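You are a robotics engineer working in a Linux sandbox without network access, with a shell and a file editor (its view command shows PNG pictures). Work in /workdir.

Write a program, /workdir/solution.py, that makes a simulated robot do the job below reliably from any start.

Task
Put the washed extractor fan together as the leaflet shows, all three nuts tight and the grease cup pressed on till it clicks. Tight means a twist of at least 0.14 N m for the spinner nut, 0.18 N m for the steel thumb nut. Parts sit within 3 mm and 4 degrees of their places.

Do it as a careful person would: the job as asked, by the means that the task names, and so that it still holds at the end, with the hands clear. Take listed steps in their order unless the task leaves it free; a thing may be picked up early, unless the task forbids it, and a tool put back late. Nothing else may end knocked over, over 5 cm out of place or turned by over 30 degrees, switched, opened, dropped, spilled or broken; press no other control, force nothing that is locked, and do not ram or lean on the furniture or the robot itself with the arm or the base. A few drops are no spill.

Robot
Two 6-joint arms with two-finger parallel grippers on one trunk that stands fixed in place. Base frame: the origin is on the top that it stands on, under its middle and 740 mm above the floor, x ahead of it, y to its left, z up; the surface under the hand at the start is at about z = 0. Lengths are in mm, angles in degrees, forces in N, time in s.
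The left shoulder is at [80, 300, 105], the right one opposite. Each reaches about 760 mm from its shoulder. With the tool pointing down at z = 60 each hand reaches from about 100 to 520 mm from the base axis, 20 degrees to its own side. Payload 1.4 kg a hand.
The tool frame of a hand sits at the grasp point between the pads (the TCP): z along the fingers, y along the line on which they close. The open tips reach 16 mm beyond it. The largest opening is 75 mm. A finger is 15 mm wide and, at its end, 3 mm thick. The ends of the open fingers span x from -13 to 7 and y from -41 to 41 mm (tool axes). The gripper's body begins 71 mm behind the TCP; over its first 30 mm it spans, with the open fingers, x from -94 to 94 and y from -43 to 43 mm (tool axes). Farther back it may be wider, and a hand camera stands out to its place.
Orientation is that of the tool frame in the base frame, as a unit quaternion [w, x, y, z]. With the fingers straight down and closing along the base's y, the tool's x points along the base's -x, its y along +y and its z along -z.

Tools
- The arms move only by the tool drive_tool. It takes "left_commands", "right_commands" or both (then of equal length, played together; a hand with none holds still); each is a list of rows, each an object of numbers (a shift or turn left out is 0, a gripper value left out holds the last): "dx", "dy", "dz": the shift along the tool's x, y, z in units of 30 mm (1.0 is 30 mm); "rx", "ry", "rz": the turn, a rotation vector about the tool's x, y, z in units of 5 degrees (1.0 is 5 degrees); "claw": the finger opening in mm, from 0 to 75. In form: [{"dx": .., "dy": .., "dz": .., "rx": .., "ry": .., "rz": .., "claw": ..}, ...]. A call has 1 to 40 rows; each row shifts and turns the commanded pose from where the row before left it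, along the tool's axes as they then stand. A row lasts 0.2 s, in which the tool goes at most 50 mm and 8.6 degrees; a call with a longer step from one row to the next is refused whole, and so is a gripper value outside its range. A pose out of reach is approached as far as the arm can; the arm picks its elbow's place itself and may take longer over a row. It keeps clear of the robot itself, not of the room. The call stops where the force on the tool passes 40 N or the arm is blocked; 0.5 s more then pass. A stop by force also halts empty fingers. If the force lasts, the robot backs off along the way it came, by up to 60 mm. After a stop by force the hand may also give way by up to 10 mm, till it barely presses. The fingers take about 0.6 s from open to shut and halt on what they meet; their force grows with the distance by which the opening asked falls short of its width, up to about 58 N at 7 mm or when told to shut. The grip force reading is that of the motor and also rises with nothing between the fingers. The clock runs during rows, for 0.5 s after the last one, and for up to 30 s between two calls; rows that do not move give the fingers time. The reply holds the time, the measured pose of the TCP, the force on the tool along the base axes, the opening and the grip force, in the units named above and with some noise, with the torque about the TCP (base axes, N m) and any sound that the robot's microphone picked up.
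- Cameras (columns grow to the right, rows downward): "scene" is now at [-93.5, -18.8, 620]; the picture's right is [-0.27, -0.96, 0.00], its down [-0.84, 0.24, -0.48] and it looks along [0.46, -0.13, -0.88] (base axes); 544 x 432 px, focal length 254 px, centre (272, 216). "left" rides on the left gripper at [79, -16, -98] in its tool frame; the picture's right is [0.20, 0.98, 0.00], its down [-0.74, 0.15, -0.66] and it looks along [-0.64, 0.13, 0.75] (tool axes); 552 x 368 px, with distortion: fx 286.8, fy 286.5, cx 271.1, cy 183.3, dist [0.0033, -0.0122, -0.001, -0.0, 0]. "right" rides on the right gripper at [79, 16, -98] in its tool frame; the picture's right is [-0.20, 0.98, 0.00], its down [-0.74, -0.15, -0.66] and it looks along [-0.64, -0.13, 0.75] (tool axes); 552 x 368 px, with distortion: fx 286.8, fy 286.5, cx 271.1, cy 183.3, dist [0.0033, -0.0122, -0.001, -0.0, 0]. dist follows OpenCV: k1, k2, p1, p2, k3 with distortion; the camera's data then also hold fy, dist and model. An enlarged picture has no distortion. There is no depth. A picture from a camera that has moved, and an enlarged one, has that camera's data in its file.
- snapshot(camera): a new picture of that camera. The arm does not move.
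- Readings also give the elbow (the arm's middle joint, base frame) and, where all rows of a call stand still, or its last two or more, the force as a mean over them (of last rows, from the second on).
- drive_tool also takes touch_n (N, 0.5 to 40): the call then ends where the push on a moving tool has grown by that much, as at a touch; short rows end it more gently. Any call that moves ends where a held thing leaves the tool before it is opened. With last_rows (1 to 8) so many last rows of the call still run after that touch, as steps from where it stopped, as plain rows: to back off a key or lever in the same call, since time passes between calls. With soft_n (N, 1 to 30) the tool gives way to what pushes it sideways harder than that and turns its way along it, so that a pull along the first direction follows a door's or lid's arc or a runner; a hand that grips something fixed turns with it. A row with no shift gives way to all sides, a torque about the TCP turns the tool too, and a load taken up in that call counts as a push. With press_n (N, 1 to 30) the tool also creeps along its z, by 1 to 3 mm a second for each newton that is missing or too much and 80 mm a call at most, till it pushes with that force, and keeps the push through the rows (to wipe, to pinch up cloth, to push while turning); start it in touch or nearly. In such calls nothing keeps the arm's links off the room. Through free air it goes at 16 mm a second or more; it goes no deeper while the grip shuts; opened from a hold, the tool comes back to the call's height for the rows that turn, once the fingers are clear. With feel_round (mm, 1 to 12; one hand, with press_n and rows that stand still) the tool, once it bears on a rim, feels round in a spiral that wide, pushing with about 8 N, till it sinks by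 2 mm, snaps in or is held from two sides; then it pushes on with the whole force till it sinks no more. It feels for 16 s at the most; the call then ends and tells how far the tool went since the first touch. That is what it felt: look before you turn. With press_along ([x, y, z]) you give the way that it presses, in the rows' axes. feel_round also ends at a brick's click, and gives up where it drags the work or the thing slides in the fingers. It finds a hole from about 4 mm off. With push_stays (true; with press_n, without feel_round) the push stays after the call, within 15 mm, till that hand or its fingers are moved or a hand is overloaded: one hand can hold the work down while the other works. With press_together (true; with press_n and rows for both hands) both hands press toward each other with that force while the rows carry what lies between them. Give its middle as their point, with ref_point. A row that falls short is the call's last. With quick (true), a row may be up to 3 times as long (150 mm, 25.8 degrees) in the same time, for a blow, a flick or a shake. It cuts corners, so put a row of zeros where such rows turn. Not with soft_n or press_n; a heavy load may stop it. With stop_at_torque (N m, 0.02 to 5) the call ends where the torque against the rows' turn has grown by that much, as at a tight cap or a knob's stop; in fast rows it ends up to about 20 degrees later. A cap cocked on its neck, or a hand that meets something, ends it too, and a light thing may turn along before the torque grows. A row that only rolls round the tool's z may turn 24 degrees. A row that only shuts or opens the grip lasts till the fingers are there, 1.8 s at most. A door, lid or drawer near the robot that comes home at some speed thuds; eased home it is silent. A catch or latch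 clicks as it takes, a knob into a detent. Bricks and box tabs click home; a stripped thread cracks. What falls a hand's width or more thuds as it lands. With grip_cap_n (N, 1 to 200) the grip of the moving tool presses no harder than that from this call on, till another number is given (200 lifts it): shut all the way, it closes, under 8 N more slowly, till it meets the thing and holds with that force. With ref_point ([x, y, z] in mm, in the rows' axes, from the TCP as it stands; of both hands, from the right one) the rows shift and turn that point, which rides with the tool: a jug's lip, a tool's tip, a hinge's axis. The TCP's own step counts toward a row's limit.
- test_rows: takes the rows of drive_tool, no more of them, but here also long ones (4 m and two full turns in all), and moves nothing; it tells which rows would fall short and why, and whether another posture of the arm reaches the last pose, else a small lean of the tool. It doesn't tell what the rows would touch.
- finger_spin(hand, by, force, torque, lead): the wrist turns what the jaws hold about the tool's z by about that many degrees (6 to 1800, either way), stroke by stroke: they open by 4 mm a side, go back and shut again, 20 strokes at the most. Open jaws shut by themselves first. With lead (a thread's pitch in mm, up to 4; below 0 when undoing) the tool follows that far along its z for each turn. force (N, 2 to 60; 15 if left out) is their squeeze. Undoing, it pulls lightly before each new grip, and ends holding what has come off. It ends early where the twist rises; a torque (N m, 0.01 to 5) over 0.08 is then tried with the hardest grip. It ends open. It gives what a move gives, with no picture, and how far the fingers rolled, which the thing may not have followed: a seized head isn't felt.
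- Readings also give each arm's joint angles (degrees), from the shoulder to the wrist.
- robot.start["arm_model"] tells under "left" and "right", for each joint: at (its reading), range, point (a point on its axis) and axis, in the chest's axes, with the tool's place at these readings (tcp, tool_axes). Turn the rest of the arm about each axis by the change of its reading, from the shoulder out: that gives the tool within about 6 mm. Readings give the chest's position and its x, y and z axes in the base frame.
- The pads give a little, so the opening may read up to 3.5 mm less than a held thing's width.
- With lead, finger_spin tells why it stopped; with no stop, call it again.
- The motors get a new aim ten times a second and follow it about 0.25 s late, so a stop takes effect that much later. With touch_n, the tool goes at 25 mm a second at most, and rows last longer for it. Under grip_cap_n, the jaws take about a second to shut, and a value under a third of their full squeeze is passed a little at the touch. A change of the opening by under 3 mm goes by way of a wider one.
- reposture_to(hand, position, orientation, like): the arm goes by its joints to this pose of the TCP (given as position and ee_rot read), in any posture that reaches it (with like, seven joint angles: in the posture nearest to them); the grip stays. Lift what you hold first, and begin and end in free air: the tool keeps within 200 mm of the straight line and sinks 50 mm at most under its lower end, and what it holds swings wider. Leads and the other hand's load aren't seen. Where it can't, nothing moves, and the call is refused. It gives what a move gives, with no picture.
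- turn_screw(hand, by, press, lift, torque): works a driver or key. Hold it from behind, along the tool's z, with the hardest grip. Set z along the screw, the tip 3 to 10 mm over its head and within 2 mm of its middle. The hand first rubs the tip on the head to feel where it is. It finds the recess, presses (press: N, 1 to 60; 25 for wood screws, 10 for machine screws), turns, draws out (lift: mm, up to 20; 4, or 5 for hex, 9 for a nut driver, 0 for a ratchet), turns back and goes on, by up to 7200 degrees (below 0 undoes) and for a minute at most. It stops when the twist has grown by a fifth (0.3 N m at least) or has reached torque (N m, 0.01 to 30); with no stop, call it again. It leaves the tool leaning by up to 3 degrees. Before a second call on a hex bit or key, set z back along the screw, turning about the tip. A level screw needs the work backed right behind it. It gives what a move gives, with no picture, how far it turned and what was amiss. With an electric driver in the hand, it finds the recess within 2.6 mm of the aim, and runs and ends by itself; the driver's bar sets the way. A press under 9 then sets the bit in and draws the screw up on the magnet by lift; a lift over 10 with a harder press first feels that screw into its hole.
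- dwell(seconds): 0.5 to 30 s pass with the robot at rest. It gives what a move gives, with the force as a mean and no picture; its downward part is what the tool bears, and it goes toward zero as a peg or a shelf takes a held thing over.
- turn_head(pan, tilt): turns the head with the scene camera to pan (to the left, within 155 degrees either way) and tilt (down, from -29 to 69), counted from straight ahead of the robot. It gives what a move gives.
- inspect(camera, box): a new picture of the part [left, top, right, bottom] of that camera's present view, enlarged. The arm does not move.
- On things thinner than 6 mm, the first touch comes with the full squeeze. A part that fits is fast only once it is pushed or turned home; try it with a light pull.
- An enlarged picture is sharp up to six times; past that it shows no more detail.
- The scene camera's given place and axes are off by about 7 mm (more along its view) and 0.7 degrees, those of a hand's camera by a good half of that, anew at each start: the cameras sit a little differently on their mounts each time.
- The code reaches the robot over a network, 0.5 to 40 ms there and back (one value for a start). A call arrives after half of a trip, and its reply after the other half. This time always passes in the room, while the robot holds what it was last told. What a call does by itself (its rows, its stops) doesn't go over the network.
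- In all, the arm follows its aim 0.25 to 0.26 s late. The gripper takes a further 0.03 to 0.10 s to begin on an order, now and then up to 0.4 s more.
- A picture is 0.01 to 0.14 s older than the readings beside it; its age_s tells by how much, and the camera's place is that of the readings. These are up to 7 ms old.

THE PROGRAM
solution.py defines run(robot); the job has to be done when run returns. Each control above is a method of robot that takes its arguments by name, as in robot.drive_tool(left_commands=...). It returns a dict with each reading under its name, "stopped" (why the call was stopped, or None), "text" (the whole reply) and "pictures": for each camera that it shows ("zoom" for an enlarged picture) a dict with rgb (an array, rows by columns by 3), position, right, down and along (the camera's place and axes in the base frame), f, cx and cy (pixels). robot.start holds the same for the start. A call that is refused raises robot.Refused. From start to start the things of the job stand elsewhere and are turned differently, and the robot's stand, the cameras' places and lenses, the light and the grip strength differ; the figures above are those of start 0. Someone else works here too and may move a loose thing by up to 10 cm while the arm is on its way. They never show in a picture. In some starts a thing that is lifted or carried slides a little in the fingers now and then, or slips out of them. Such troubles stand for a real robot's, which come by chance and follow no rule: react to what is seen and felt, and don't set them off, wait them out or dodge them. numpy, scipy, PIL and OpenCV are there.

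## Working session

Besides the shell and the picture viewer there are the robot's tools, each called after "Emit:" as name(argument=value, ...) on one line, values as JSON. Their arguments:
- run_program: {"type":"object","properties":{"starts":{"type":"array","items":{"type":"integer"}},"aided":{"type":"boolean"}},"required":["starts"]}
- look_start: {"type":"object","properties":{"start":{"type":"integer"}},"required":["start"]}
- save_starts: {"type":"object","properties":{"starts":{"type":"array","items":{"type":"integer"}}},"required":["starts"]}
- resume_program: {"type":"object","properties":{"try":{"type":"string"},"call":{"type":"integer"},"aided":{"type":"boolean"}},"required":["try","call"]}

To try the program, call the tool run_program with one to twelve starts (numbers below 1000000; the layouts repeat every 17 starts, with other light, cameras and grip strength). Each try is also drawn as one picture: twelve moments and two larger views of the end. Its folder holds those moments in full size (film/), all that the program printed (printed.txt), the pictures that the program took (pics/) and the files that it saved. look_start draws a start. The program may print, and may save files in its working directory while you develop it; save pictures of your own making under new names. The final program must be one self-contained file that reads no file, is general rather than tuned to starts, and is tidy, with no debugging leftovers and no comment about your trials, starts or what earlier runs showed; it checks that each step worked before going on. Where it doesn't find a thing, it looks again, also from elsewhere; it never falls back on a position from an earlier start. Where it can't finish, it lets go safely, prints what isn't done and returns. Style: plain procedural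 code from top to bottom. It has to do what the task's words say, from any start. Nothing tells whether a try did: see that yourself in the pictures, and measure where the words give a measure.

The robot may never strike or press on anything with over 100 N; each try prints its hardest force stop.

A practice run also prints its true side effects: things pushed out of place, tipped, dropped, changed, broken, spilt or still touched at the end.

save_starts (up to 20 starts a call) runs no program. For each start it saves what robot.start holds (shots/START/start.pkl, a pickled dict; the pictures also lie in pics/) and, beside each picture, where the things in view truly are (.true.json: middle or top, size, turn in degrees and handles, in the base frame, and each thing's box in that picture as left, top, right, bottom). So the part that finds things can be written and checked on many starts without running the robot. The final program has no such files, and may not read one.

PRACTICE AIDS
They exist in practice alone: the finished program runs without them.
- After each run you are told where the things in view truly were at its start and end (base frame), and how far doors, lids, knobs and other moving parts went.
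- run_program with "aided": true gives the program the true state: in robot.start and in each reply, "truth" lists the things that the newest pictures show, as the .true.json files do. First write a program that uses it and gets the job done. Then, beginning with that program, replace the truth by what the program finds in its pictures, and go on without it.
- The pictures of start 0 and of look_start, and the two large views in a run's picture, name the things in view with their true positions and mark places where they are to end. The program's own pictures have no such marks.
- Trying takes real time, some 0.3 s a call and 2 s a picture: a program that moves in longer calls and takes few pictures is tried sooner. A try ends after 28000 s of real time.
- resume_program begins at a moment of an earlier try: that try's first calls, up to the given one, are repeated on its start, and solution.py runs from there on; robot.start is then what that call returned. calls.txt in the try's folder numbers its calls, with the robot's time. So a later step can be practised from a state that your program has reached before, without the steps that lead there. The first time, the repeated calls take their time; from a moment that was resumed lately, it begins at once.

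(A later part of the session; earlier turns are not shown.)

```bash
cd /workdir && cat src/55_rest.py src/60_survey.py
```

```text
# ---------------------------------------------------------------- how a loose part may lie

FOOT = {'spacer': 12, 'wheel': 62, 'spinner': 15, 'cowl': 80, 'guard': 85, 'thumb': 7, 'cup': 27}  # radius it stands on
SMALL = ('spacer', 'spinner', 'thumb', 'cup')
# other ways to lie on flat ground: tilt, height of the middle
TIPPED = {'spacer': [(90, 12)], 'spinner': [(90, 15), (180, 10)], 'thumb': [(46, 10.6), (90, 13), (180, 8)], 'cup': [(90, 27), (180, 16)]}
SLANTS = [UP] + [rz(turn) @ ry(tilt) @ UP for tilt in range(12, 61, 12) for turn in np.arange(0, 360, 720 / tilt)]
SPINS = {'wheel': range(0, 72, 4), 'guard': range(0, 180, 2)}


def ground_under(point, overhang=0.0):
    """The height of the flat ground under a point, or within so many mm of it."""
    x, y, _ = apply(inv(S['at']['plate']), point)
    if 'guard' in S['fitted'] and np.hypot(x, y) < 85:
        return S['at']['guard'][2, 3] + 4.3
    if max(abs(x) - 115, abs(y) - 100) < overhang:
        return S['at']['plate'][2, 3] + 12
    x, y, _ = apply(inv(S['board']), point)
    return BOARD_TOP if max(abs(x) - 160, abs(y) - 450) < overhang else 0.0


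def ways_to_lie(name, point):
    """The axis, and the height of the middle, for each way in which a part can rest about here."""
    half, foot, ground = shape_of(name)['height'] / 2, FOOT[kind(name)], ground_under(point, 0.6 * shape_of(name)['radius'])
    ways = [(UP, ground + half)]
    local = apply(inv(S['board']), point)[:2]
    beyond = abs(local) - [160, 450]
    for axis in (0, 1):
        if beyond[axis] > -4 and beyond.max() < foot + 6 and ground <= BOARD_TOP and kind(name) != 'thumb':
            drop = BOARD_TOP + 3 * (name == 'wheel')
            for span in {foot + max(beyond[axis] - back, 0) for back in (0, 6)}:
                slope = np.arcsin(drop / span)
                ways.append((UP * np.cos(slope) + S['board'][:3, axis] * np.sign(local[axis]) * np.sin(slope),
                             BOARD_TOP - (span - foot) * np.sin(slope) + half * np.cos(slope)))
    for tilt, height in TIPPED.get(kind(name), ()):
        turns = (0,) if tilt == 180 else range(0, 180 if name == 'spacer' else 360, 12)
        ways += [(rz(turn) @ ry(tilt) @ UP, ground + height) for turn in turns]
    return ways


def grounded(picture, name, T):
    """The pose T moved along the line of sight, where one camera is unsure, to the height at which a small part can rest so."""
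    centre = middle(name, T)
    axis, height = max(ways_to_lie(name, centre), key=lambda way: way[0] @ T[:3, 2])
    if kind(name) not in SMALL or tilt_of(T, axis) > 12 or abs(height - centre[2]) > 12:
        return T
    return shift(*at_height(picture, project(picture, centre), height) - centre) @ T


def covers(picture, name):
    return [(shape, place(None)) for _, shape, place in scenery(picture, [name])]


def covered(points, eye, name):
    """Which of these points are in or behind something other than the named part."""
    out = np.zeros(len(points), bool)
    for other, T in S['at'].items():
        local, origin = apply(inv(T), points), apply(inv(T), eye)
        if other == 'leaflet':
            x, y, _ = (local + (origin - local) * (local[:, 2:] / (local[:, 2:] - origin[2]))).T
            out |= (local[:, 2] < 0) & (abs(x) < 215) & (y < 302)
        elif other != name:
            label = [(x, -90, -9, 10, 12, 22) for x in range(-40, 41, 10)] * (other == 'plate')
            out |= hidden(cover(other)['veils'] + label, origin, local, 2)
    return out


def has_colour(picture, name, points):
    """Whether the picture shows enough of the part's colour round each of these points; a glossy top may look pale."""
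    radius = min(shape_of(name)['radius'], 27)
    around = np.vstack([ring(0.55 * radius, 0, 12), ring(0.85 * radius, 0, 20)])
    if not len(points):
        return np.zeros(0, bool)
    red, green, blue = sample(picture['rgb'], project(picture, points[:, None] + around)).T + 4.0
    reddish = red * blue > green * green
    if name == 'spacer':
        return ((red > 1.25 * green) & reddish).mean(0) > 0.35
    if name == 'cup':
        return ((red > 2 * blue) & ~reddish).mean(0) > 0.15
    return (red < (2 if kind(name) in SMALL else 3) * blue).mean(0) > 0.5


def plain(fit):
    """Whether a fit leaves no doubt."""
    found, share, proof, _ = fit
    return found > 0.8 and share > 0.4 and proof > 0.5 * share


def sure(picture, name, fit):
    found, share, proof, T = fit
    return found > 0.6 and share > 0.4 and proof > max(0.4 * share, 0.25) and has_colour(picture, name, middle(name, T)[None])[0]


def round_edges(name):
    """What a part's shape has that does not change as it turns about its axis."""
    shape = shape_of(name)
    return dict(shape, lines=(), veils=[], **{key: [edge for edge in shape[key] if edge[0] == 0] for key in ('circles', 'walls', 'solids')})


def slid_over_table(picture, name, T, reach, rough=False):
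    """How well a part matches a picture within reach mm of pose T, and the pose at which it does."""
    centre, shape = middle(name, T), round_edges(name) if rough else shape_of(name)
    per_mm = picture['f'] / max(apply(inv(picture['pose']), centre)[2], 60)
    blur = max(1.5, round(0.03 * rough * shape['radius'] * per_mm))
    score = slide(picture, shape, inv(picture['pose']) @ T, int(min(reach * per_mm, 110)) + 1, covers(picture, name),
                  blur, even=rough or kind(name) in SMALL)
    return score.max(), shift(*at_height(picture, project(picture, centre) + best_shift(score), centre[2]) - centre) @ T


def ranked(picture, name, guesses, reach, rough=False):
    return [T for _, T in sorted((slid_over_table(picture, name, T, reach, rough) for T in guesses), key=lambda option: -option[0])]


def refined(picture, name, T, lean, rough=False):
    """The marks and the pose of a part that lies at about T; the last mark is the share of its girth that shows all round."""
    shape = round_edges(name) if rough else shape_of(name)
    half = shift(z=shape['height'] / 2)
    place = lambda x: shift(*x[:3]) @ T @ half @ pose(rot(x[3:])) @ inv(half)
    layers = [(picture, shape, lambda x: inv(picture['pose']) @ place(x))] + scenery(picture, [name])
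    loose = max(1, lean / 5) ** 2
    x, marks = align(layers, [4 * loose, 4 * loose, 3 * loose, lean, lean, 3], 2 + (loose - 1) * shape['radius'] / 50, rounds=8)
    return *marks[0][:2], min(marks[0][2].mean(), 1.3 * marks[0][2].min()) / (2 * np.pi * shape['radius']), place(x)


def propped_up(picture, name, point, reach):
    """The best fit of a part that rests aslant on other things, its middle seen within reach mm of a point."""
    half, uv = shift(z=shape_of(name)['height'] / 2), project(picture, point)
    on_plate = norm(apply(inv(S['at']['plate']), point)[:2]) < 110
    rises = np.array([6, 28, 52][:3 if on_plate else 1] if kind(name) in SMALL else [10, 35, 65, 95])
    axes = [side * axis for side in ((1, -1) if kind(name) in ('spinner', 'thumb', 'cup') else (1,)) for axis in SLANTS
            if abs(axis @ unit(picture['pose'][:3, 3] - point)) > 0.3]
    guesses = [pose(swing(UP, axis), at_height(picture, uv, z)) @ inv(half) for z in ground_under(point) + half[2, 3] + rises for axis in axes]
    rough, sights, fits = [], [], []
    for T in ranked(picture, name, guesses, reach, True):
        sights.append(at_height(picture, project(picture, middle(name, T)), point[2]))
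        if len(rough) < 12 and (norm(np.array(sights) - sights[-1]) < 14).sum() <= (2 if name == 'wheel' else 6):
            rough.append(refined(picture, name, T, 10, True))
    for *_, T in sorted(rough, key=lambda fit: -fit[2])[:3]:
        turned = ranked(picture, name, [T @ pose(rz(spin)) for spin in SPINS.get(name, (0,))], 2)
        fits += [refined(picture, name, T, lean) for T in turned[:2] for lean in (5, 10)]
    return max(fits, key=lambda fit: fit[2])


def match(picture, name, point, reach, known=None, witness=None, aslant=True):
    """The best fit of a part whose middle is seen within reach mm of a point.

    A witness, a picture from elsewhere, helps to tell which way it lies."""
    half = shift(z=shape_of(name)['height'] / 2)
    guesses = [] if known is None else [known]
    for axis, height in ways_to_lie(name, point):
        place = at_height(picture, project(picture, point), height)
        guesses += [pose(swing(UP, axis) @ rz(spin), place) @ inv(half) for spin in SPINS.get(name, (0,))]
    order = ranked(picture, name, guesses, reach)
    fits = [refined(picture, name, T, 2.5 if tilt_of(T) < 12 else 5) for T in order[:4] + [T for T in order[4:] if tilt_of(T) < 1][:2]]
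    if aslant and not plain(max(fits, key=lambda fit: fit[2])):
        fits.append(propped_up(picture, name, point, reach))
    second = lambda T: refined(witness, name, slid_over_table(witness, name, T, 10)[1], 2)[2] if witness else 0
    return max(fits, key=lambda fit: fit[2] + second(fit[3]) - 0.06 * (tilt_of(fit[3]) > 36))


# ---------------------------------------------------------------- finding the things

BY_SIZE = ('cowl', 'guard', 'wheel', 'cup', 'spacer', 'spinner', 'thumb 1', 'thumb 2')


def panorama():
    """The scene camera's view of the table, pieced together from enlarged pictures."""
    height, width = S['start']['pictures']['scene']['rgb'].shape[:2]
    boxes = [[[i * width // 4, j * height // 4, (i + 1) * width // 4, (j + 1) * height // 4] for i in range(4)] for j in range(3)]
    tiles = [[add_gradients(dict(act('inspect', camera='scene', box=box)['pictures']['zoom'])) for box in row] for row in boxes]
    first = tiles[0][0]
    axes = Rotation.from_matrix(np.stack([first[axis] for axis in ('right', 'down', 'along')], 1))
    S.setdefault('scene', pose(axes.as_matrix(), first['position']))
    picture = dict(first, pose=S['scene'], camera='scene', grain=np.median([tile['grain'] for row in tiles for tile in row]))
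    for layer in ('rgb', 'gx', 'gy'):
        picture[layer] = np.vstack([np.hstack([tile.pop(layer) for tile in row]) for row in tiles])
    picture['mask'] = mask_robot(picture)
    dbg_panorama(picture)  #DBG
    return picture


def table_grid(pitch, z):
    return np.stack(np.meshgrid(np.arange(-80.0, 760, pitch), np.arange(-780.0, 780, pitch), [z]), -1)[:, :, 0]


def sweep(picture, shape, places):
    """How well a shape's circles and lines match the picture, with the shape at each of these places."""
    points, ways, _ = outline(dict(shape, walls=()), UP, shape['radius'] / 4)
    eye, (f, cx, cy) = inv(picture['pose']), np.float32([picture['f'], picture['cx'], picture['cy']])
    field = edge_field(picture, max(1.5, round(0.55 * norm(places[0, 1] - places[0, 0]) * f / picture['pose'][2, 3])))
    X, Y, Z = cv2.split(np.float32(apply(eye, places)))
    score = 0
    for point, way in zip(np.float32(points @ eye[:3, :3].T), np.float32(ways @ eye[:3, :3].T)):
        depth = np.maximum(Z + point[2], 5)
        x, y = (X + point[0]) / depth, (Y + point[1]) / depth
        a, b = way[1] - y * way[2], x * way[2] - way[0]
        A, B = cv2.split(cv2.remap(field, x * f + cx, y * f + cy, cv2.INTER_NEAREST))
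        score += (A * (a * a - b * b) + B * (2 * a * b)) / (a * a + b * b + 1e-6)
    return score / (1000 * len(points))


def peaks(score, places, apart):
    """The places at which the score is highest within so many steps, the best first."""
    top = (score >= cv2.dilate(score, np.ones((2 * apart + 1, 2 * apart + 1), np.uint8))) & (score > 0.01)
    return places[top][np.argsort(-score[top])][:400]


def find_board(picture):
    places = table_grid(4, BOARD_TOP)
    red, green, blue = np.moveaxis(sample(picture['rgb'], project(picture, places)).astype(np.float32), -1, 0)
    bluish = np.float32((blue > 1.2 * red + 3) & (blue > green))
    options = []
    for yaw in range(-20, 21):
        x, y = np.meshgrid(np.arange(-320, 321, 4), np.arange(-480, 481, 4))
        inside = (abs(np.stack([x, y], -1) @ rz(yaw)[:2, :2]) < [160, 450]).all(-1)
        score = cv2.filter2D(bluish, -1, np.float32(inside / inside.sum()), borderType=cv2.BORDER_CONSTANT)
        options.append((score.max(), pose(rz(yaw), places.reshape(-1, 3)[score.argmax()] * [1, 1, 0])))
    share, S['board'] = max(options, key=lambda option: option[0])
    dbg('board', share, S['board'])  #DBG
    demand(share > 0.3, 'the board is not found')


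def find_plate(picture):
    """Finds the plate roughly: its middle by the rings that show on it, then its turn by its outline."""
    top = next((name for name in ('guard', 'cowl') if name in S['fitted']), 'plate')
    lift = 0 if top == 'plate' else SEATS[top][2, 3]
    rings = dict(radius=60, circles=[(0, 0, r, z + lift) for x, _, r, z in SHAPES[top]['circles'] if x == 0 and r > 15])
    places, eye, options = table_grid(3, BOARD_TOP), inv(picture['pose']), []
    for place, yaw in itertools.product(peaks(sweep(picture, rings, places), places, 8)[:4], range(0, 360, 3)):
        M = eye @ pose(rz(yaw), place)
        score = slide(picture, SHAPES['plate'], M, 8, [(cover(name), M @ SEATS[name]) for name in S['fitted']], 3)
        options.append((score.max(), pose(rz(yaw), at_height(picture, project(picture, place) + best_shift(score), BOARD_TOP))))
    demand(options, 'the plate is not found')
    return max(options, key=lambda option: option[0])[1]


def level(picture, plate):
    """Corrects the scene camera's pose so that the board lies flat on the table, and places the plate on it."""
    board, eye = S['board'], picture['pose']
    close = photo('scene', apply(plate, hull('plate')), 15)
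    layers = [(picture, SHAPES['board'], lambda x: inv(eye @ step(x[:6])) @ board @ step(x[6:12]))]
    layers += [(p, SHAPES['plate'], lambda x: inv(eye @ step(x[:6])) @ plate @ step(x[12:18])) for p in (picture, close)]
    x, marks = align(layers, [6, 6, 10, 0.7, 0.7, 0.7, 15, 15, 0.01, 0.01, 0.01, 2, 15, 15, 0.5, 1, 1, 3], 10, rounds=12)
    dbg('level', x, marks[:3]); dbg_draw('level', layers[2:3], x)  #DBG
    demand(min(marks[0][0], marks[2][0]) > 0.45, 'the plate is not found')
    S['scene'] = picture['pose'] = eye @ step(x[:6])
    S['board'], S['at']['plate'] = board @ step(x[6:12]), plate @ step(x[12:18])


def find_leaflet(picture):
    """Finds the leaflet, which leans back behind the board, so that the hands keep off it."""
    places, options = table_grid(6, 0), []
    for yaw in range(-9, 10, 3):
        T = pose(S['board'][:3, :3] @ rz(yaw - 90) @ rx(60))
        score = sweep(picture, dict(radius=120, lines=apply(T, SHAPES['leaflet']['lines'])), places)
        score *= apply(inv(S['board']), places)[..., 0] > 120
        options.append((score.max(), shift(*places.reshape(-1, 3)[score.argmax()]) @ T))
    S['at']['leaflet'] = max(options, key=lambda option: option[0])[1]
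    dbg('leaflet', [o[0] for o in options], S['at']['leaflet'], dbg_truth('leaflet'))  #DBG


def plate_fit(picture, plate, spread):
    """The marks and the pose of the plate, with what is fitted on it, within about so many mm of a pose."""
    at = lambda x: inv(picture['pose']) @ plate @ step(x)
    layers = [(picture, SHAPES['plate'], at)] + scenery(picture, ['plate'] + S['fitted'])
    layers += [(picture, cover(name), lambda x, name=name: at(x) @ SEATS[name]) for name in S['fitted']]
    x, marks = align(layers, spread * np.array([1, 1, 0.02, 0.1, 0.1, 0.5]), spread, rounds=8)
    return *marks[0][:2], marks[0][2].mean(), plate @ step(x)


def follow_plate(whole=None):
    """Brings the plate's place up to date, with a view of the whole table however far it has gone; gives how far it has."""
    old = new = S['at']['plate']
    picture = whole or photo('scene', apply(old, hull('plate')), 20)
    still, best = plate_fit(picture, old, 0.02), plate_fit(picture, old, 5)
    if whole and max(still[0], best[0]) < 0.7:
        best = max(best, plate_fit(picture, find_plate(picture), 8), key=lambda fit: fit[2])
    if best[0] > 0.6 and best[2] > 1.15 * max(still[2], 0) + 40:
        dbg('plate', still[:3], best[:3], inv(old) @ best[3], dbg_truth('plate'))  #DBG
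        new = best[3] @ pose(rz(180 * ((inv(old) @ best[3])[0, 0] < 0)))
    elif still[0] < 0.45 and still[1] > 0.1:
        raise RuntimeError('the plate is not where it was')
    for name in ['plate'] + S['fitted']:
        S['at'][name] = new @ inv(old) @ S['at'][name]
    return norm(apply(new, hull('plate')) - apply(old, hull('plate'))).max()


def thumbnail(picture):
    return np.log(cv2.GaussianBlur(picture['rgb'].astype(np.float32), (0, 0), 2)[::2, ::2] + 20)


def only_new(picture):
    """A panorama with none but the edges that have come since all parts were last accounted for."""
    change = thumbnail(picture) - S['earlier'][1]
    height, width = change.shape[:2]
    tiles = change.reshape(3, height // 3, 4, width // 4, 3)
    new = abs(tiles - np.median(tiles, (1, 3), keepdims=True)).max(-1).reshape(height, width) > 0.1
    new = cv2.resize(cv2.dilate(np.uint8(new), np.ones((5, 5), np.uint8)), None, fx=2, fy=2)[..., None]
    kept = {key: picture[key] for key in ('rgb', 'mask', 'grain', 'pose', 'camera', 'f', 'cx', 'cy')}
    return dict(kept, gx=picture['gx'] * new, gy=picture['gy'] * new)


def likely_places(picture, name, apart):
    """Where the middle of a part may be seen, judged by its circles and its colour; the likeliest first."""
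    shape, pitch = round_edges(name), 4 if name in ('cowl', 'guard') else 2
    places = table_grid(pitch, BOARD_TOP / 2)
    points = peaks(sweep(picture, dict(shape, radius=min(shape['radius'], 40)), places), places, int(apart / pitch))
    points = points + UP * shape['height'] / 2
    return points[has_colour(picture, name, points)]


def doubts(T):
    """How often a hand has found nothing, or something else, at about this place."""
    return sum(norm(T[:3, 3] - point) < 20 for point in S['not there'])


def search(picture, name):
    """Looks for a loose part all over a picture, and harder where something has changed; gives its pose or None."""
    radius, eye, fits = shape_of(name)['radius'], picture['pose'][:3, 3], []
    settled = lambda least: any(plain(fit) and fit[2] > least and not doubts(fit[3]) for fit in fits)
    points = likely_places(picture, name, 3 + radius / 7)
    for point in points[~covered(points, eye, name)][:8]:
        if not settled(0.6):
            fits.append(match(picture, name, point, 18 if name == 'cowl' else 6, aslant=False))
            dbg('  try', name, point, fits[-1])  #DBG
    if 'hint' in picture and not settled(0.5):
        fits.append(match(picture, name, picture['hint'], 15 + radius / 2))
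        dbg('  hint', name, picture['hint'], fits[-1]); dbg_show('hint' + name, picture, name, fits[-1][3])  #DBG
    if 'changes' in picture and not settled(0.5):
        new, top = only_new(picture), ground_under(S['at']['plate'][:3, 3])
        for point in likely_places(new, name, radius)[:3]:
            high = at_height(picture, project(picture, point), top + shape_of(name)['height'] / 2)
            point = high if ground_under(high) == top else point
            found, share, proof, T = match(new, name, point, 12 + radius / 2)
            fits.append((found, share, proof + 0.15, T))
            dbg('  new', name, point, fits[-1])  #DBG
            if all(norm(point - other) > 20 for other in picture['changes']):
                picture['changes'].append(point)
    fits = [fit for fit in fits if sure(picture, name, fit) and doubts(fit[3]) < 2]
    return max(fits, key=lambda fit: fit[2] - 0.2 * doubts(fit[3]), default=[None])[-1]


def review(picture, wanted):
    """Checks the loose parts' places against a picture, and looks for the wanted ones and those that have gone."""
    loose = [name for name in BY_SIZE if name not in S['fitted'] and name not in S['held'].values()]
    gone = []
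    for name in [name for name in loose if name in S['at'] and picture['camera'] == 'scene']:
        fit = refined(picture, name, slid_over_table(picture, name, S['at'][name], 8)[1], 2.5)
        if sure(picture, name, fit):
            S['at'][name] = fit[3]
        elif visible(picture, shape_of(name), inv(picture['pose']) @ S['at'][name], covers(picture, name))[-1] > 0.6:
            dbg('gone', name, fit)  #DBG
            gone.append(name)
            del S['at'][name]
    for name in [name for name in loose if name not in S['at'] and name in (*wanted, *gone)]:
        T = search(picture, name)
        dbg('found', name, T, dbg_truth(name))  #DBG
        if T is not None:
            S['at'][name] = T
            S['hand view'].pop(name, None)


def other_views(hints):
    """Pictures of what the parked arms hide; then, from the hands, close ones of the hints and wide ones of the whole work place."""
    try:
        for hand in SIDE:
            follow(hand, [STRETCHED[hand]], 40)
        picture = panorama()
    finally:
        for hand in SIDE:
            follow(hand, [PARKED[hand]], 40)
    yield picture
    targets = [*hints, *apply(S['at']['plate'], ring(130, 0, 4)), *(arm_base(hand) + [60, 90 * side, 0] for hand, side in SIDE.items()),
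               *apply(S['board'], grid((-130, 130), (-450, -225, 0, 225, 450), (0,)))]
    for count, target in enumerate(targets if S['hands'] else ()):
        hand = nearest_hands(target)[0]
        for q in view_postures(hand, target, 2):
            travel(hand, q)
            set_claw(hand, 75)
            if count < len(hints):
                yield dict(photo(hand, target, 45), hint=target)
                yield dict(photo(hand, target, 130), hint=target)
            else:
                yield photo(hand, target, 160)


def survey(*wanted):
    """Brings the places of the plate and the loose parts up to date, and looks from elsewhere for wanted ones that do not show."""
    for hand in SIDE:
        park(hand)
    picture, known = panorama(), set(S['at'])
    if 'plate' not in S['at']:
        find_board(picture)
        level(picture, find_plate(picture))
        find_leaflet(picture)
    follow_plate(picture)
    if S['earlier'][1] is not None:
        picture['changes'] = []
    for view in itertools.chain([picture], other_views(picture.get('changes', []))):
        review(view, wanted)
        if all(name in S['at'] for name in wanted):
            if wanted and S['earlier'][0] != len(S['fitted']) and known <= set(S['at']):
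                S['earlier'] = len(S['fitted']), thumbnail(picture)
            return
    S['not there'].clear()


def locate(name):
    """The pose of a loose part, after a close look at how it lies."""
    survey(name)
    demand(name in S['at'], 'the %s is not found' % name)
    T = S['at'][name]
    picture = S['scene view'][name] = photo('scene', apply(T, hull(name)), 20)
    fit = match(picture, name, middle(name, T), 6, T, S['hand view'].get(name))
    dbg('locate', name, fit, dbg_truth(name)); dbg_show('locate' + name, picture, name, fit[3])  #DBG
    S['at'][name] = grounded(picture, name, fit[3] if sure(picture, name, fit) else T)
    return S['at'][name]
```

```bash
cd /workdir && cat src/70_handle.py src/dbg.py src/x_drop.py src/x_full.py src/x_res.py src/build.sh; cat tools/sum.sh tools/lg.sh tools/sub.py
```

```text
# ---------------------------------------------------------------- picking up and putting down

# how high the fingertips are on a part, and how wide it is there
GRASPS = {'spacer': (2.0, 24), 'wheel': (21.0, 40), 'spinner': (3.5, 30), 'cowl': (68.0, 3),
          'guard': (7.0, 44), 'thumb': (4.0, 26), 'cup': (14.0, 54)}
SEATS = {'spacer': shift(z=36), 'wheel': shift(z=46), 'spinner': shift(z=78), 'cowl': shift(z=12), 'guard': shift(z=102),
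         'thumb 1': shift(STUD_X, 0, 107), 'thumb 2': shift(-STUD_X, 0, 107), 'cup': shift(z=107)}
# how far over its seat a part first meets what it goes on
ENTRY = {'spacer': 54, 'wheel': 44, 'spinner': 12, 'cowl': 86, 'guard': 18, 'thumb': 13, 'cup': 15}
# how far over its seat it comes to rest by itself
STOP = {'spinner': 6.5, 'thumb': 7.0, 'cup': 2.5}
LEANS = (10, 15, 5, 20, 25, 0, 30)


def seat_of(name):
    return S['at']['plate'] @ SEATS[name]


def way_out(name, place):
    """How far a part at this place must rise to be well clear of what it goes on."""
    x, y, rise = (inv(seat_of(name)) @ place)[:3, 3]
    return max(22, (ENTRY[kind(name)] + 20 - rise) * (np.hypot(x, y) < 25))


def grasp_of(name, lean, side=1):
    """The pose of a part in the frame of the tool that holds it, leaning against its axis by so much."""
    if abs(lean) > 45:
        return shift(z=11) @ inv(pose(ry(-lean) @ DOWN, [0, 0, shape_of(name)['height'] / 2 + 2 * (kind(name) == 'thumb')]))
    height = GRASPS[kind(name)][0] + 6.3 * abs(np.sin(np.radians(lean)))
    return shift(*FINGER_TIP) @ inv(pose(ry(-lean) @ DOWN, [0, side * 80 * (name == 'cowl'), height]))


def sides_of(name):
    return (1, -1) if name == 'cowl' else (1,)


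def wide_for(name, spare):
    return min(75.0, GRASPS[kind(name)][1] + 2 * spare)


def failures(hand, T, turn=360.0):
    """How often this hand has failed to pick something up at about this place, turned by at most so much from pose T."""
    return sum(who == hand and norm(T[:2, 3] - F[:2, 3]) < 90 and norm(turn_of(inv(F) @ T)) < turn for who, F in S['failed grasps'])


def ease(hand, T, name, spare, rise):
    """How well the open hand can be at pose T, and so far above it; below zero it cannot."""
    q, width = joints_for(hand, T), wide_for(name, spare)
    high = q if leeway(q) < 2.5 else joints_for(hand, shift(z=rise) @ T)
    reach = min(leeway(q), leeway(high))
    if reach < 2.5:
        return reach - 100
    fingers = apply(T, finger_points(width))
    room = min(gap(fingers + 8 * UP, skip=[name], ground=False) - 2, gap(apply(T, HAND_BODY), skip=[name]) - 6,
               (min(self_gap(hand, q, width), self_gap(hand, high, width)) - 6) / 2)
    if room < 0 or gap(fingers, skip=[name]) < -0.5:
        return min(room, 0) - 1
    return (1 + min(reach, 10) / 10 + min(room, 8) / 6 - abs(q[5]) / 300 - abs(q[4]) / 200) * 0.7 ** failures(hand, T, 18)


def best_turn(hand, name, place, grip, turns, spare, rise, shown=0.0):
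    """Of the tool poses that hold a part at place, turned about its axis, the easiest, and how easy it is.

    shown is the worth of a view between the fingers for the scene camera."""
    def worth(T):
        easy = ease(hand, T, name, spare, rise)
        across = abs(unit((S['scene'] - T)[:2, 3]) @ T[:2, 1])
        return easy * (1 - shown * np.clip(across / 0.4 - 1, 0, 1))

    tools = [place @ pose(rz(turn)) @ inv(grip) for turn in turns]
    return max(((worth(T), T) for T in tools), key=lambda option: option[0])


def best_offer(hand, name, grip):
    turns = (0, 180) if name == 'guard' else range(0, 360, 10)
    return best_turn(hand, name, seat_of(name), grip, turns, 5, ENTRY[kind(name)] + 10, 0.15 * (kind(name) in SMALL))


def plan_grasp(hand, name, place):
    """How easy it is to take a part at this place so that the hand can also fit it, and the tool pose for that."""
    best = (0, None)
    for rank, lean in enumerate(LEANS):
        for side, spin in itertools.product(sides_of(name), range(0, 180, 10) if name == 'guard' else (0,)):
            grip = grasp_of(name, lean, side) @ pose(rz(spin))
            putting = best_offer(hand, name, grip)[0] * 0.96 ** rank
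            if putting > best[0]:
                taking, T = best_turn(hand, name, place, grip, (0, 180) if name == 'guard' else range(0, 360, 10), 9, 12)
                best = max(best, (min(taking * 1.2 * 0.96 ** rank, putting), T), key=lambda option: option[0])
    return best


def sight(hand, name, reach):
    """Finds a resting part anew with the hand's camera."""
    T = S['at'][name]
    picture = photo(hand, apply(T, hull(name)), reach + 6)
    fit = match(picture, name, middle(name, T), reach, T, S['scene view'].get(name))
    dbg('sight', name, fit, dbg_truth(name)); dbg_show('sight' + name, picture, name, fit[3])  #DBG
    if fit[0] < 0.58 or fit[1] < 0.25:
        S['not there'].append(S['at'].pop(name)[:3, 3])
        raise RuntimeError('the %s is not where it was' % name)
    S['at'][name], S['hand view'][name] = fit[3], picture
    return fit[3]


def grips(hand, name):
    """Whether the shut fingers stand as far apart as they do on this part."""
    return opening(hand) > 1 and abs(opening(hand) + 1.2 - GRASPS[kind(name)][1]) < 4


def check_hold(hand):
    """Measures how the part sits in the fingers, in which it may have slid or swung."""
    name, pad, eye = S['held'][hand], shift(z=10), inv(S['mount'][hand])
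    demand(grips(hand, name), 'the %s has left the fingers' % name)
    shape, old = shape_of(name), S['grip'][hand]
    picture = photo(hand, apply(tool_now(hand) @ old, hull(name)), 14)
    moved = lambda x: pad @ step(x) @ inv(pad) @ old
    slips = [np.array([x, 0, z, 0, pitch, 0.0]) for x, z, pitch in grid(range(-9, 10, 3), range(-3, 13, 3), range(-24, 25, 4))]
    slips.sort(key=lambda x: -slide(picture, shape, eye @ moved(x), 0, blur=5).max())
    fits = []
    for slip in [np.zeros(6)] + slips[:3]:
        x, marks = align([(picture, shape, lambda x: eye @ moved(slip + x))], [2, 0.5, 2, 4 if name == 'cowl' else 1.5, 3, 2], 3, rounds=9)
        fits.append((marks[0][2].mean() * (1 if slip.any() else 1.15), marks[0][0], slip + x))
    _, found, slip = max(fits, key=lambda fit: fit[0])
    dbg('hold', name, slip, found, [f[0] for f in fits], opening(hand), dbg_truth(name)); dbg_show('hold' + name, picture, name, tool_now(hand) @ moved(slip))  #DBG
    demand(found >= 0.5, 'the %s is not held as it should be' % name)
    S['grip'][hand] = moved(slip)


def pick(hand, name, tool):
    """Takes hold of a part with the tool at about this pose, and lifts it."""
    planned = S['at'][name]
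    S['failed grasps'].append((hand, tool))
    depth = apply(planned, hull(name))[:, 2].max() - apply(tool, FINGER_TIP)[2]
    hover(hand, tool, depth + 35, wide_for(name, 9))
    for rise, reach in ((depth + 6, 18), (3, 5)):
        seen = sight(hand, name, reach)
        spin = wrap(heading((inv(planned) @ seen)[:3, 0]), 180) if name == 'guard' else 0
        upright = np.eye(3) if kind(name) in SMALL and tilt_of(seen) < 8 else swing(planned[:3, 2], seen[:3, 2])
        goal = pose(upright @ rz(spin), middle(name, seen)) @ shift(*-middle(name, planned)) @ tool
        if tilt_of(seen, planned[:3, 2]) > 14 or gap(apply(goal, carried_points(hand)) + 6 * UP, skip=[name], ground=False) < -2:
            S['not there'].append(planned[:3, 3])
            raise RuntimeError('the %s lies otherwise than it seemed' % name)
        glide(hand, raised(hand, goal, rise), 10 if reach > 5 else 6)
    settle(hand, goal, within=0.8)
    dbg('grasp', name, apply(inv(goal) @ tool_now(hand), FINGER_TIP) - FINGER_TIP, S['read'][hand + '_wrist_force'], S['q'][hand])  #DBG
    set_claw(hand, 0)
    if not grips(hand, name):
        S['not there'].append(S['at'][name][:3, 3])
        raise RuntimeError('the fingers missed the %s' % name)
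    grip = inv(tool_now(hand)) @ S['at'].pop(name)
    del S['hand view'][name]
    between = middle(name, inv(tool) @ planned)[1] - middle(name, grip)[1]
    S['held'][hand], S['grip'][hand] = name, shift(y=between) @ grip
    lift(hand, way_out(name, planned))
    check_hold(hand)
    S['failed grasps'].pop()
    S['not there'].clear()


def let_go(hand, place):
    """Opens the fingers, leaves the part at place and draws the hand up clear of it."""
    name, T = S['held'][hand], tool_now(hand)
    S['held'][hand], S['at'][name] = None, place
    lean_on(hand, 0)
    set_claw(hand, wide_for(name, 6))
    lift(hand, max(apply(place, hull(name))[:, 2].max() - apply(T, FINGER_TIP)[2], 0) + 16)


def lower_till_it_rests(hand, T, spare=6.0):
    """Lowers the tool to pose T and on till the part is borne; gives how far over T it has ended."""
    glide(hand, shift(z=2) @ T, 5)
    for depth in np.arange(1.5, spare + 1, 2.5):
        glide(hand, shift(z=-depth) @ T, 2)
        over = (apply(tool_now(hand), FINGER_TIP) - apply(T, FINGER_TIP))[2]
        if over + depth > 1.8:
            break
    return over


def room_for(name, points):
    plate = box_gap(apply(inv(S['at']['plate']), points), (-115, -100, -20), (115, 100, 20)).min()
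    return min(gap(points + 5 * UP, skip=[name], ground=False), plate)


def free_spots(name, hand, near):
    """Places on flat ground in the hand's reach where a part would stand clear, the handiest first."""
    radius, spots = 85 if name == 'guard' else shape_of(name)['radius'], []
    rim = np.vstack([ring(r, 0, 20) for r in np.linspace(0, radius, 2 + int(radius / 25))])
    fitter = arm_base(nearest_hands(seat_of(name)[:3, 3])[0])
    for point in grid(np.arange(60, 500, 20), np.arange(-560, 561, 20), (0,)):
        beyond = abs(apply(inv(S['board']), point)[:2]) - [160, 450]
        point[2] = BOARD_TOP * (beyond[0] < 0)
        flat = beyond[1] < -25 and (beyond[0] < -25 or radius + 12 < beyond[0] < 110)
        if flat and 150 < norm(point - arm_base(hand)) < 540 + 60 * (name == 'cowl'):
            room = min(room_for(name, rim + point), 45)
            if room > 10:
                spots.append((abs(norm(point - fitter) - 300) + 0.3 * norm(point - near) - 3 * room, point))
    return [point for _, point in sorted(spots, key=lambda spot: spot[0])]


def landings(hand, name, grip, spots):
    """Tool poses that set a part, so held, down on these spots as upright as the wrist can get it."""
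    lean = np.degrees(np.arctan2(grip[0, 2], -grip[2, 2]))
    up = ry(-np.clip(lean, -34, 36)) @ -UP if abs(lean) > 36 else grip[:3, 2]
    low = (apply(grip, hull(name)) @ up).min()
    centre = middle(name, grip)
    sole = pose(swing(UP, up), centre + up * (low - centre @ up))
    for spot in spots:
        turns = [turn for turn in range(0, 360, 10) if name != 'guard'
                 or room_for(name, apply(pose(rz(turn), spot) @ inv(sole) @ grip, hull(name))) > 8]
        easy, tool = best_turn(hand, name, shift(*spot), sole, turns, 6, 25) if turns else (0, None)
        if easy > 0:
            yield tool


def move_nearer(name, least):
    """Sets a part that lies awkwardly on a better spot, if a grasp of more than the least ease can do that."""
    place, fitters = S['at'][name], nearest_hands(seat_of(name)[:3, 3])
    tilt, rise, grasps = tilt_of(place), way_out(name, place) - 10, []
    for hand, lean, side in itertools.product(fitters, range(-180, 180, 5), sides_of(name)):
        for higher in (0, 2.5, 5)[:1 if tilt < 15 else 3] if abs(abs(lean) - tilt) < 42 else ():
            easy, T = best_turn(hand, name, shift(z=higher) @ place, grasp_of(name, lean, side), range(0, 360, 10), 9, rise)
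            if easy > least:
                awkward = max(abs(lean - 5) - 20, 0) / 8 + higher / 4 + failures(hand, place) / 2
                grasps.append((easy + (hand == fitters[0]) - awkward, hand, T))
                break
    spots = {hand: free_spots(name, hand, place[:3, 3])[:60] for hand in fitters}
    for _, hand, T in sorted(grasps, key=lambda option: -option[0])[:12]:
        for tool in itertools.islice(landings(hand, name, inv(T) @ place, spots[hand]), 12):
            landed = tool @ inv(T) @ place
            if tilt_of(landed) > 15 or plan_grasp(fitters[0], name, landed)[0] > least:
                dbg('move', name, hand, inv(T) @ place, landed)  #DBG
                pick(hand, name, T)
                put_down(hand, sorted(spots[hand], key=lambda spot: norm(spot - middle(name, landed))))
                return True
    return False


def put_down(hand, spots):
    """Puts the held part down on the first of these spots that will do."""
    name = S['held'][hand]
    tool = next(landings(hand, name, S['grip'][hand], spots), None)
    demand(tool is not None, 'there is no place to put the %s down' % name)
    hover(hand, tool, 22)
    over = lower_till_it_rests(hand, tool, 9)
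    dbg('put down', name, over, tool @ S['grip'][hand])  #DBG
    let_go(hand, tool @ S['grip'][hand])




import pickle, time, os
np.set_printoptions(precision=2, suppress=True, linewidth=220)
_D = dict(n=0, k=0, truth={}, t0=time.time(), log=None, quiet=False)
def _fmt(a):
    if isinstance(a, (float, np.floating)): return '%.2f' % a
    if isinstance(a, (list, tuple)): return '(' + ' '.join(_fmt(b) for b in a) + ')'
    if isinstance(a, np.ndarray) and a.shape == (4, 4): return 'P%s z%s h%.1f' % (a[:3, 3], a[:3, 2].round(3).tolist(), heading(a[:3, 0]))
    return str(a)
def dbg(*a):
    if _D['quiet']: return
    if _D['log'] is None: _D['log'] = open('log.txt', 'w')
    print('[%d %.0fs]' % (_D['n'], S.get('read', {}).get('time_s', 0)), *[_fmt(x) for x in a], file=_D['log'], flush=True)
def dbg_call(name, arguments, reply):
    _D['n'] += 1
    if reply.get('truth'): _D['last_truth'] = reply['truth']
    known = ('time_s', 'left_', 'right_', 'chest', 'head pan', 'left joints', 'right joints')
    extra = [l for l in reply['text'].split('\n') if not l.startswith(known)]
    if name not in ('inspect', 'snapshot') and (extra or reply['stopped']) and not (name == 'test_rows' and 'short' not in reply['text']):
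        dbg('   !', name, reply['stopped'], extra)
def dbg_truth(word):
    return [(t['centre'], t['yaw'], t['tilt']) for t in _D.get('last_truth', []) if {'thumb': 'steel'}.get(kind(word), word) in t['name']]
def dbg_image(layers, x):
    ims = []
    poses = [l[2](x) for l in layers]
    for p in {id(l[0]): l[0] for l in layers}.values():
        im = p['rgb'].copy(); im[p['mask']] = im[p['mask']] * 0.7 + np.array([60, 0, 0])
        for i, (pic, shape, place) in enumerate(layers):
            if pic is not p or ('circles' not in shape and 'lines' not in shape): continue
            others = [(o[1], N) for j, (o, N) in enumerate(zip(layers, poses)) if j != i and o[0] is p]
            for u, v in np.rint(visible(p, shape, poses[i], others)[1]).astype(int):
                im[v, u] = (0, 255, 0) if shape is not SHAPES['plate'] else (255, 0, 255)
        ims.append(im)
    H = max(i.shape[0] for i in ims)
    return np.hstack([np.pad(i, ((0, H - i.shape[0]), (0, 0), (0, 0))) for i in ims[:3]])
def dbg_draw(tag, layers, x):
    if _D['quiet']: return
    os.makedirs('dbg', exist_ok=True); _D['k'] += 1
    cv2.imwrite('dbg/%04d_%d_%s.jpg' % (_D['n'], _D['k'], tag.replace(' ', '')), dbg_image(layers, x)[..., ::-1], [cv2.IMWRITE_JPEG_QUALITY, 93, cv2.IMWRITE_JPEG_SAMPLING_FACTOR, cv2.IMWRITE_JPEG_SAMPLING_FACTOR_444])
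def dbg_save(tag):
    os.makedirs('state', exist_ok=True)
    dbg('SAVE', tag, 'real %.0f cpu %.0f rss %.0f' % (time.time() - _D['t0'], time.process_time(), __import__('resource').getrusage(0).ru_maxrss / 1024))
    pickle.dump(({k: v for k, v in S.items() if k not in ('robot',)} | {'scene view': {}, 'hand view': {}, 'earlier': S['earlier'] if tag == 'trouble' and _D.get('troubles', 0) < 9 or tag.startswith('fetched') and 0 else (None, None)}, _D['n']), open('state/%d.pkl' % _D['n'], 'wb'))
def dbg_load(robot, path):
    s, n = pickle.load(open(path, 'rb')); S.update(s); S['robot'] = robot; _D['n'] = n
    take_readings(robot.start)


def dbg_panorama(picture):
    if _D.get('pano'): return
    _D['pano'] = 1
    p = {k: v for k, v in picture.items() if k not in ('gx', 'gy')}; p['rgb'] = cv2.imencode('.png', p['rgb'])[1]; p['mask'] = cv2.imencode('.png', p['mask'].astype(np.uint8))[1]
    pickle.dump((p, S['start'].get('truth'), _D.get('last_truth')), open('pano.pkl', 'wb'))
def dbg_show(tag, picture, name, T):
    dbg_draw(tag, [(picture, shape_of(name), seen_at(picture, T))] + scenery(picture, [name]), None)
def dbg_state(hand, name):
    r = S['read']
    dbg('   at', on_seat(hand, name), 'F', np.array(r[hand + '_wrist_force']), 'M', np.array(r[hand + '_wrist_torque']), 'w', opening(hand), 'T', dbg_truth(name), dbg_truth('plate'))
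import traceback
class _Stuck(BaseException): pass
def dbg_trouble(e):
    tb = traceback.extract_tb(e.__traceback__)
    dbg('TROUBLE', repr(e), ' > '.join('%s:%d' % (f.name, f.lineno) for f in tb[1:]))
    _D['troubles'] = _D.get('troubles', 0) + 1
    try:
        ims = [S['robot'].snapshot(camera=c)['pictures'][c]['rgb'][:368] for c in ['scene'] + [h for h in SIDE if not S['parked'][h]]]
        _D['n'] += len(ims)
        os.makedirs('dbg', exist_ok=True); cv2.imwrite('dbg/%04d_trouble.jpg' % _D['n'], np.hstack(ims)[..., ::-1])
    except Exception as x: dbg('no picture', x)
    dbg_save('trouble')
    if _D['troubles'] >= _D.get('max_troubles', 8): raise _Stuck('too many troubles')
def dbg_nut(hand, name):
    if not _D.get('watch nuts'): return ''
    photo(hand, seat_of(name)[:3, 3], 60)
    t = min(dbg_truth(name), key=lambda t: norm(t[0] - seat_of(name)[:3, 3]), default=None)
    return 'NUT', t and (t[0][2], t[1]), [p[1] for p in dbg_truth('plate')]
def dbg_resume(robot):
    import glob
    found = []
    for log in sorted(glob.glob('/workdir/runs/*/log.txt'))[::-1]:
        for l in open(log):
            if ' SAVE ' in l and abs(float(l.split()[1][:-2]) - robot.start['time_s']) < 6:
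                path = log[:-7] + 'state/%s.pkl' % l.split()[0][1:]
                s = pickle.load(open(path, 'rb'))[0]
                found.append((sum(norm(np.subtract(s['read'][h + '_position'], robot.start[h + '_position'])) for h in SIDE) + abs(s['read']['time_s'] - robot.start['time_s']), path))
    d, path = min(found)
    dbg_load(robot, path); dbg('resumed', path, d)




# practice only: lets each part go once during its carry, to exercise the recovery
_D['max_troubles'] = 40; _D['dropped'] = set(); _D['row limit'] = 12
_act, _trouble = act, dbg_trouble
def act(name, **arguments):
    stack = [f.name for f in traceback.extract_stack()]
    hand = next((h for h in SIDE if h + '_commands' in arguments), None)
    if hand and 'offer' in stack and 'travel' in stack and S['held'][hand] and S['held'][hand] not in _D['dropped']:
        rng = _D.setdefault('rng', np.random.default_rng(int(abs(S['scene'][0, 3]) * 1e4)))
        _D['dropped'].add(S['held'][hand])
        rows = arguments[hand + '_commands']; k = int(rng.integers(1, min(len(rows), _D['row limit']) + 1))
        dbg('INJECT', S['held'][hand], k, len(rows))
        rows = rows[:k + 1]; rows[k - 1]['claw'] = min(75, opening(hand) + 12)
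        _act(name, **{hand + '_commands': rows})
        return dict(_act(name, **{hand + '_commands': [{'claw': 0}]}), stopped='injected drop')
    return _act(name, **arguments)
def dbg_trouble(e):
    _trouble(e)
    n = _D['per part', len(S['fitted'])] = _D.get(('per part', len(S['fitted'])), 0) + 1 + ('not found' in str(e))
    if n >= 6: raise _Stuck('stuck')
_run = run
def run(robot):
    try: _run(robot)
    except (Exception, _Stuck):
        dbg('CRASH', traceback.format_exc()); print('CRASH')
    dbg('END real %.0f' % (time.time() - _D['t0']))


def run(robot):
    try:
        dbg_resume(robot); S.setdefault('earlier', (None, None)); S.setdefault('not there', []); _D['max_troubles'] = 5
        for name in ORDER[len(S['fitted']):][:1]:
            persist(10, fit, name)
    except (Exception, _Stuck):
        dbg('CRASH', traceback.format_exc()); print('CRASH')
    dbg('END real %.0f' % (time.time() - _D['t0']))
#!/bin/bash
# build.sh [final | extra files...]
cd /workdir/src
if [ "$1" = final ]; then cat [0-9]*.py | grep -v '#DBG' > ../solution.py
else cat [0-9]*.py dbg.py > ../dev/lib.py; cat [0-9]*.py dbg.py "$@" > ../solution.py; fi
python3 -m py_compile ../solution.py && wc -l ../solution.py; date
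#!/bin/bash
cd /workdir/runs
for d in $1*; do echo "== $d $(grep -c 'SAVE done' $d/log.txt)/8 $(grep END $d/log.txt)"; grep -e TROUBLE -e CRASH -e '^[A-Za-z]*Error' $d/log.txt | sed 's/RuntimeError//; s/:[0-9]* >/ >/g' | cut -c1-${2:-200}; done
#!/bin/bash
# lg.sh run from to [width]
awk -v a=$2 -v b=$3 '{n=substr($1,2)+0; if (n>=a && n<=b) print}' /workdir/runs/$1/log.txt | grep -v -e '  try' | sed 's/\.00//g; s/  */ /g; s/\[ /[/g' | cut -c1-${4:-190}
import re
def sub(f,a,b):
    f='/workdir/src/'+f; s=open(f).read(); assert a in s,(f,a); open(f,'w').write(s.replace(a,b,1))
def setf(f,name,text):
    """replace top-level function name by text"""
    f='/workdir/src/'+f; s=open(f).read()
    m=re.search(r'^def %s\(.*?(?=^\S|\Z)'%name,s[0:],re.S|re.M)
    i=m.start(); j=re.compile(r'^\S',re.M).search(s,s.index('\n',i))
    j=j.start() if j else len(s)
    open(f,'w').write(s[:i]+(text.strip('\n')+'\n\n\n' if text.strip() else '')+s[j:])
```

```bash
cd /workdir && tools/sum.sh 031_start89 160; tools/sum.sh 031_start114 160;  tools/sum.sh 031_start98 160
```

```text
== 031_start89 5/8 [1675 1680s] END real 2843
[170 155s] TROUBLE ('injected drop') fit > put_on > offer > hover > travel > follow > drive > demand:27
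[202 178s] TROUBLE ('the spacer is not where it was') fit > fetch > pick > sight:1502
[287 270s] TROUBLE ('injected drop') fit > put_on > offer > hover > travel > follow > drive > demand:27
[374 354s] TROUBLE ('injected drop') fit > put_on > offer > hover > travel > follow > drive > demand:27
[544 621s] TROUBLE ('injected drop') fit > put_on > offer > hover > travel > follow > drive > demand:27
[635 724s] TROUBLE ('injected drop') fit > put_on > offer > hover > travel > follow > drive > demand:27
[734 823s] TROUBLE ('injected drop') fit > put_on > offer > hover > travel > follow > drive > demand:27
[1015 1189s] TROUBLE ('the thumb 1 does not go on') fit > put_on:1738
[1191 1322s] TROUBLE ('the thumb 1 does not go on') fit > put_on:1738
[1341 1430s] TROUBLE ('the thumb 1 does not go on') fit > put_on:1738
[1517 1565s] TROUBLE ('the thumb 1 does not go on') fit > put_on:1738
[1673 1680s] TROUBLE ('the thumb 1 does not go on') fit > put_on:1738
[1675 1680s] CRASH Traceback (most recent call last):
: the thumb 1 does not go on
== 031_start114 3/8 [1501 1375s] END real 2275
[170 154s] TROUBLE ('injected drop') fit > put_on > offer > hover > travel > follow > drive > demand:27
[258 232s] TROUBLE ('injected drop') fit > put_on > offer > hover > travel > follow > drive > demand:27
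[346 322s] TROUBLE ('injected drop') fit > put_on > offer > hover > travel > follow > drive > demand:27
[521 574s] TROUBLE ('injected drop') fit > put_on > offer > hover > travel > follow > drive > demand:27
[742 783s] TROUBLE ('the cowl does not go on') fit > put_on:1738
[977 976s] TROUBLE ('the cowl does not go on') fit > put_on:1738
[1168 1115s] TROUBLE ('the cowl does not go on') fit > put_on:1738
[1341 1261s] TROUBLE ('the cowl does not go on') fit > put_on:1738
[1499 1375s] TROUBLE ('the cowl does not go on') fit > put_on:1738
[1501 1375s] CRASH Traceback (most recent call last):
: the cowl does not go on
== 031_start98 8/8 [1411 1646s] END real 2595
[96 86s] TROUBLE ('the left arm could not be calibrated') calibrate:980
[242 224s] TROUBLE ('the spacer is not where it was') fit > fetch > move_nearer > pick > sight:1502
[309 298s] TROUBLE ('injected drop') fit > put_on > offer > hover > travel > follow > drive > demand:27
[401 388s] TROUBLE ('injected drop') fit > put_on > offer > hover > travel > follow > drive > demand:27
[488 474s] TROUBLE ('injected drop') fit > put_on > offer > hover > travel > follow > drive > demand:27
[700 784s] TROUBLE ('injected drop') fit > put_on > offer > hover > travel > follow > drive > demand:27
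[791 887s] TROUBLE ('injected drop') fit > put_on > offer > hover > travel > follow > drive > demand:27
[880 986s] TROUBLE ('injected drop') fit > put_on > offer > hover > travel > follow > drive > demand:27
[1058 1246s] TROUBLE ('injected drop') fit > put_on > offer > hover > travel > follow > drive > demand:27
[1168 1339s] TROUBLE ('the thumb 2 does not sit right') fit:1904
[1350 1588s] TROUBLE ('injected drop') fit > put_on > offer > hover > travel > follow > drive > demand:27
```

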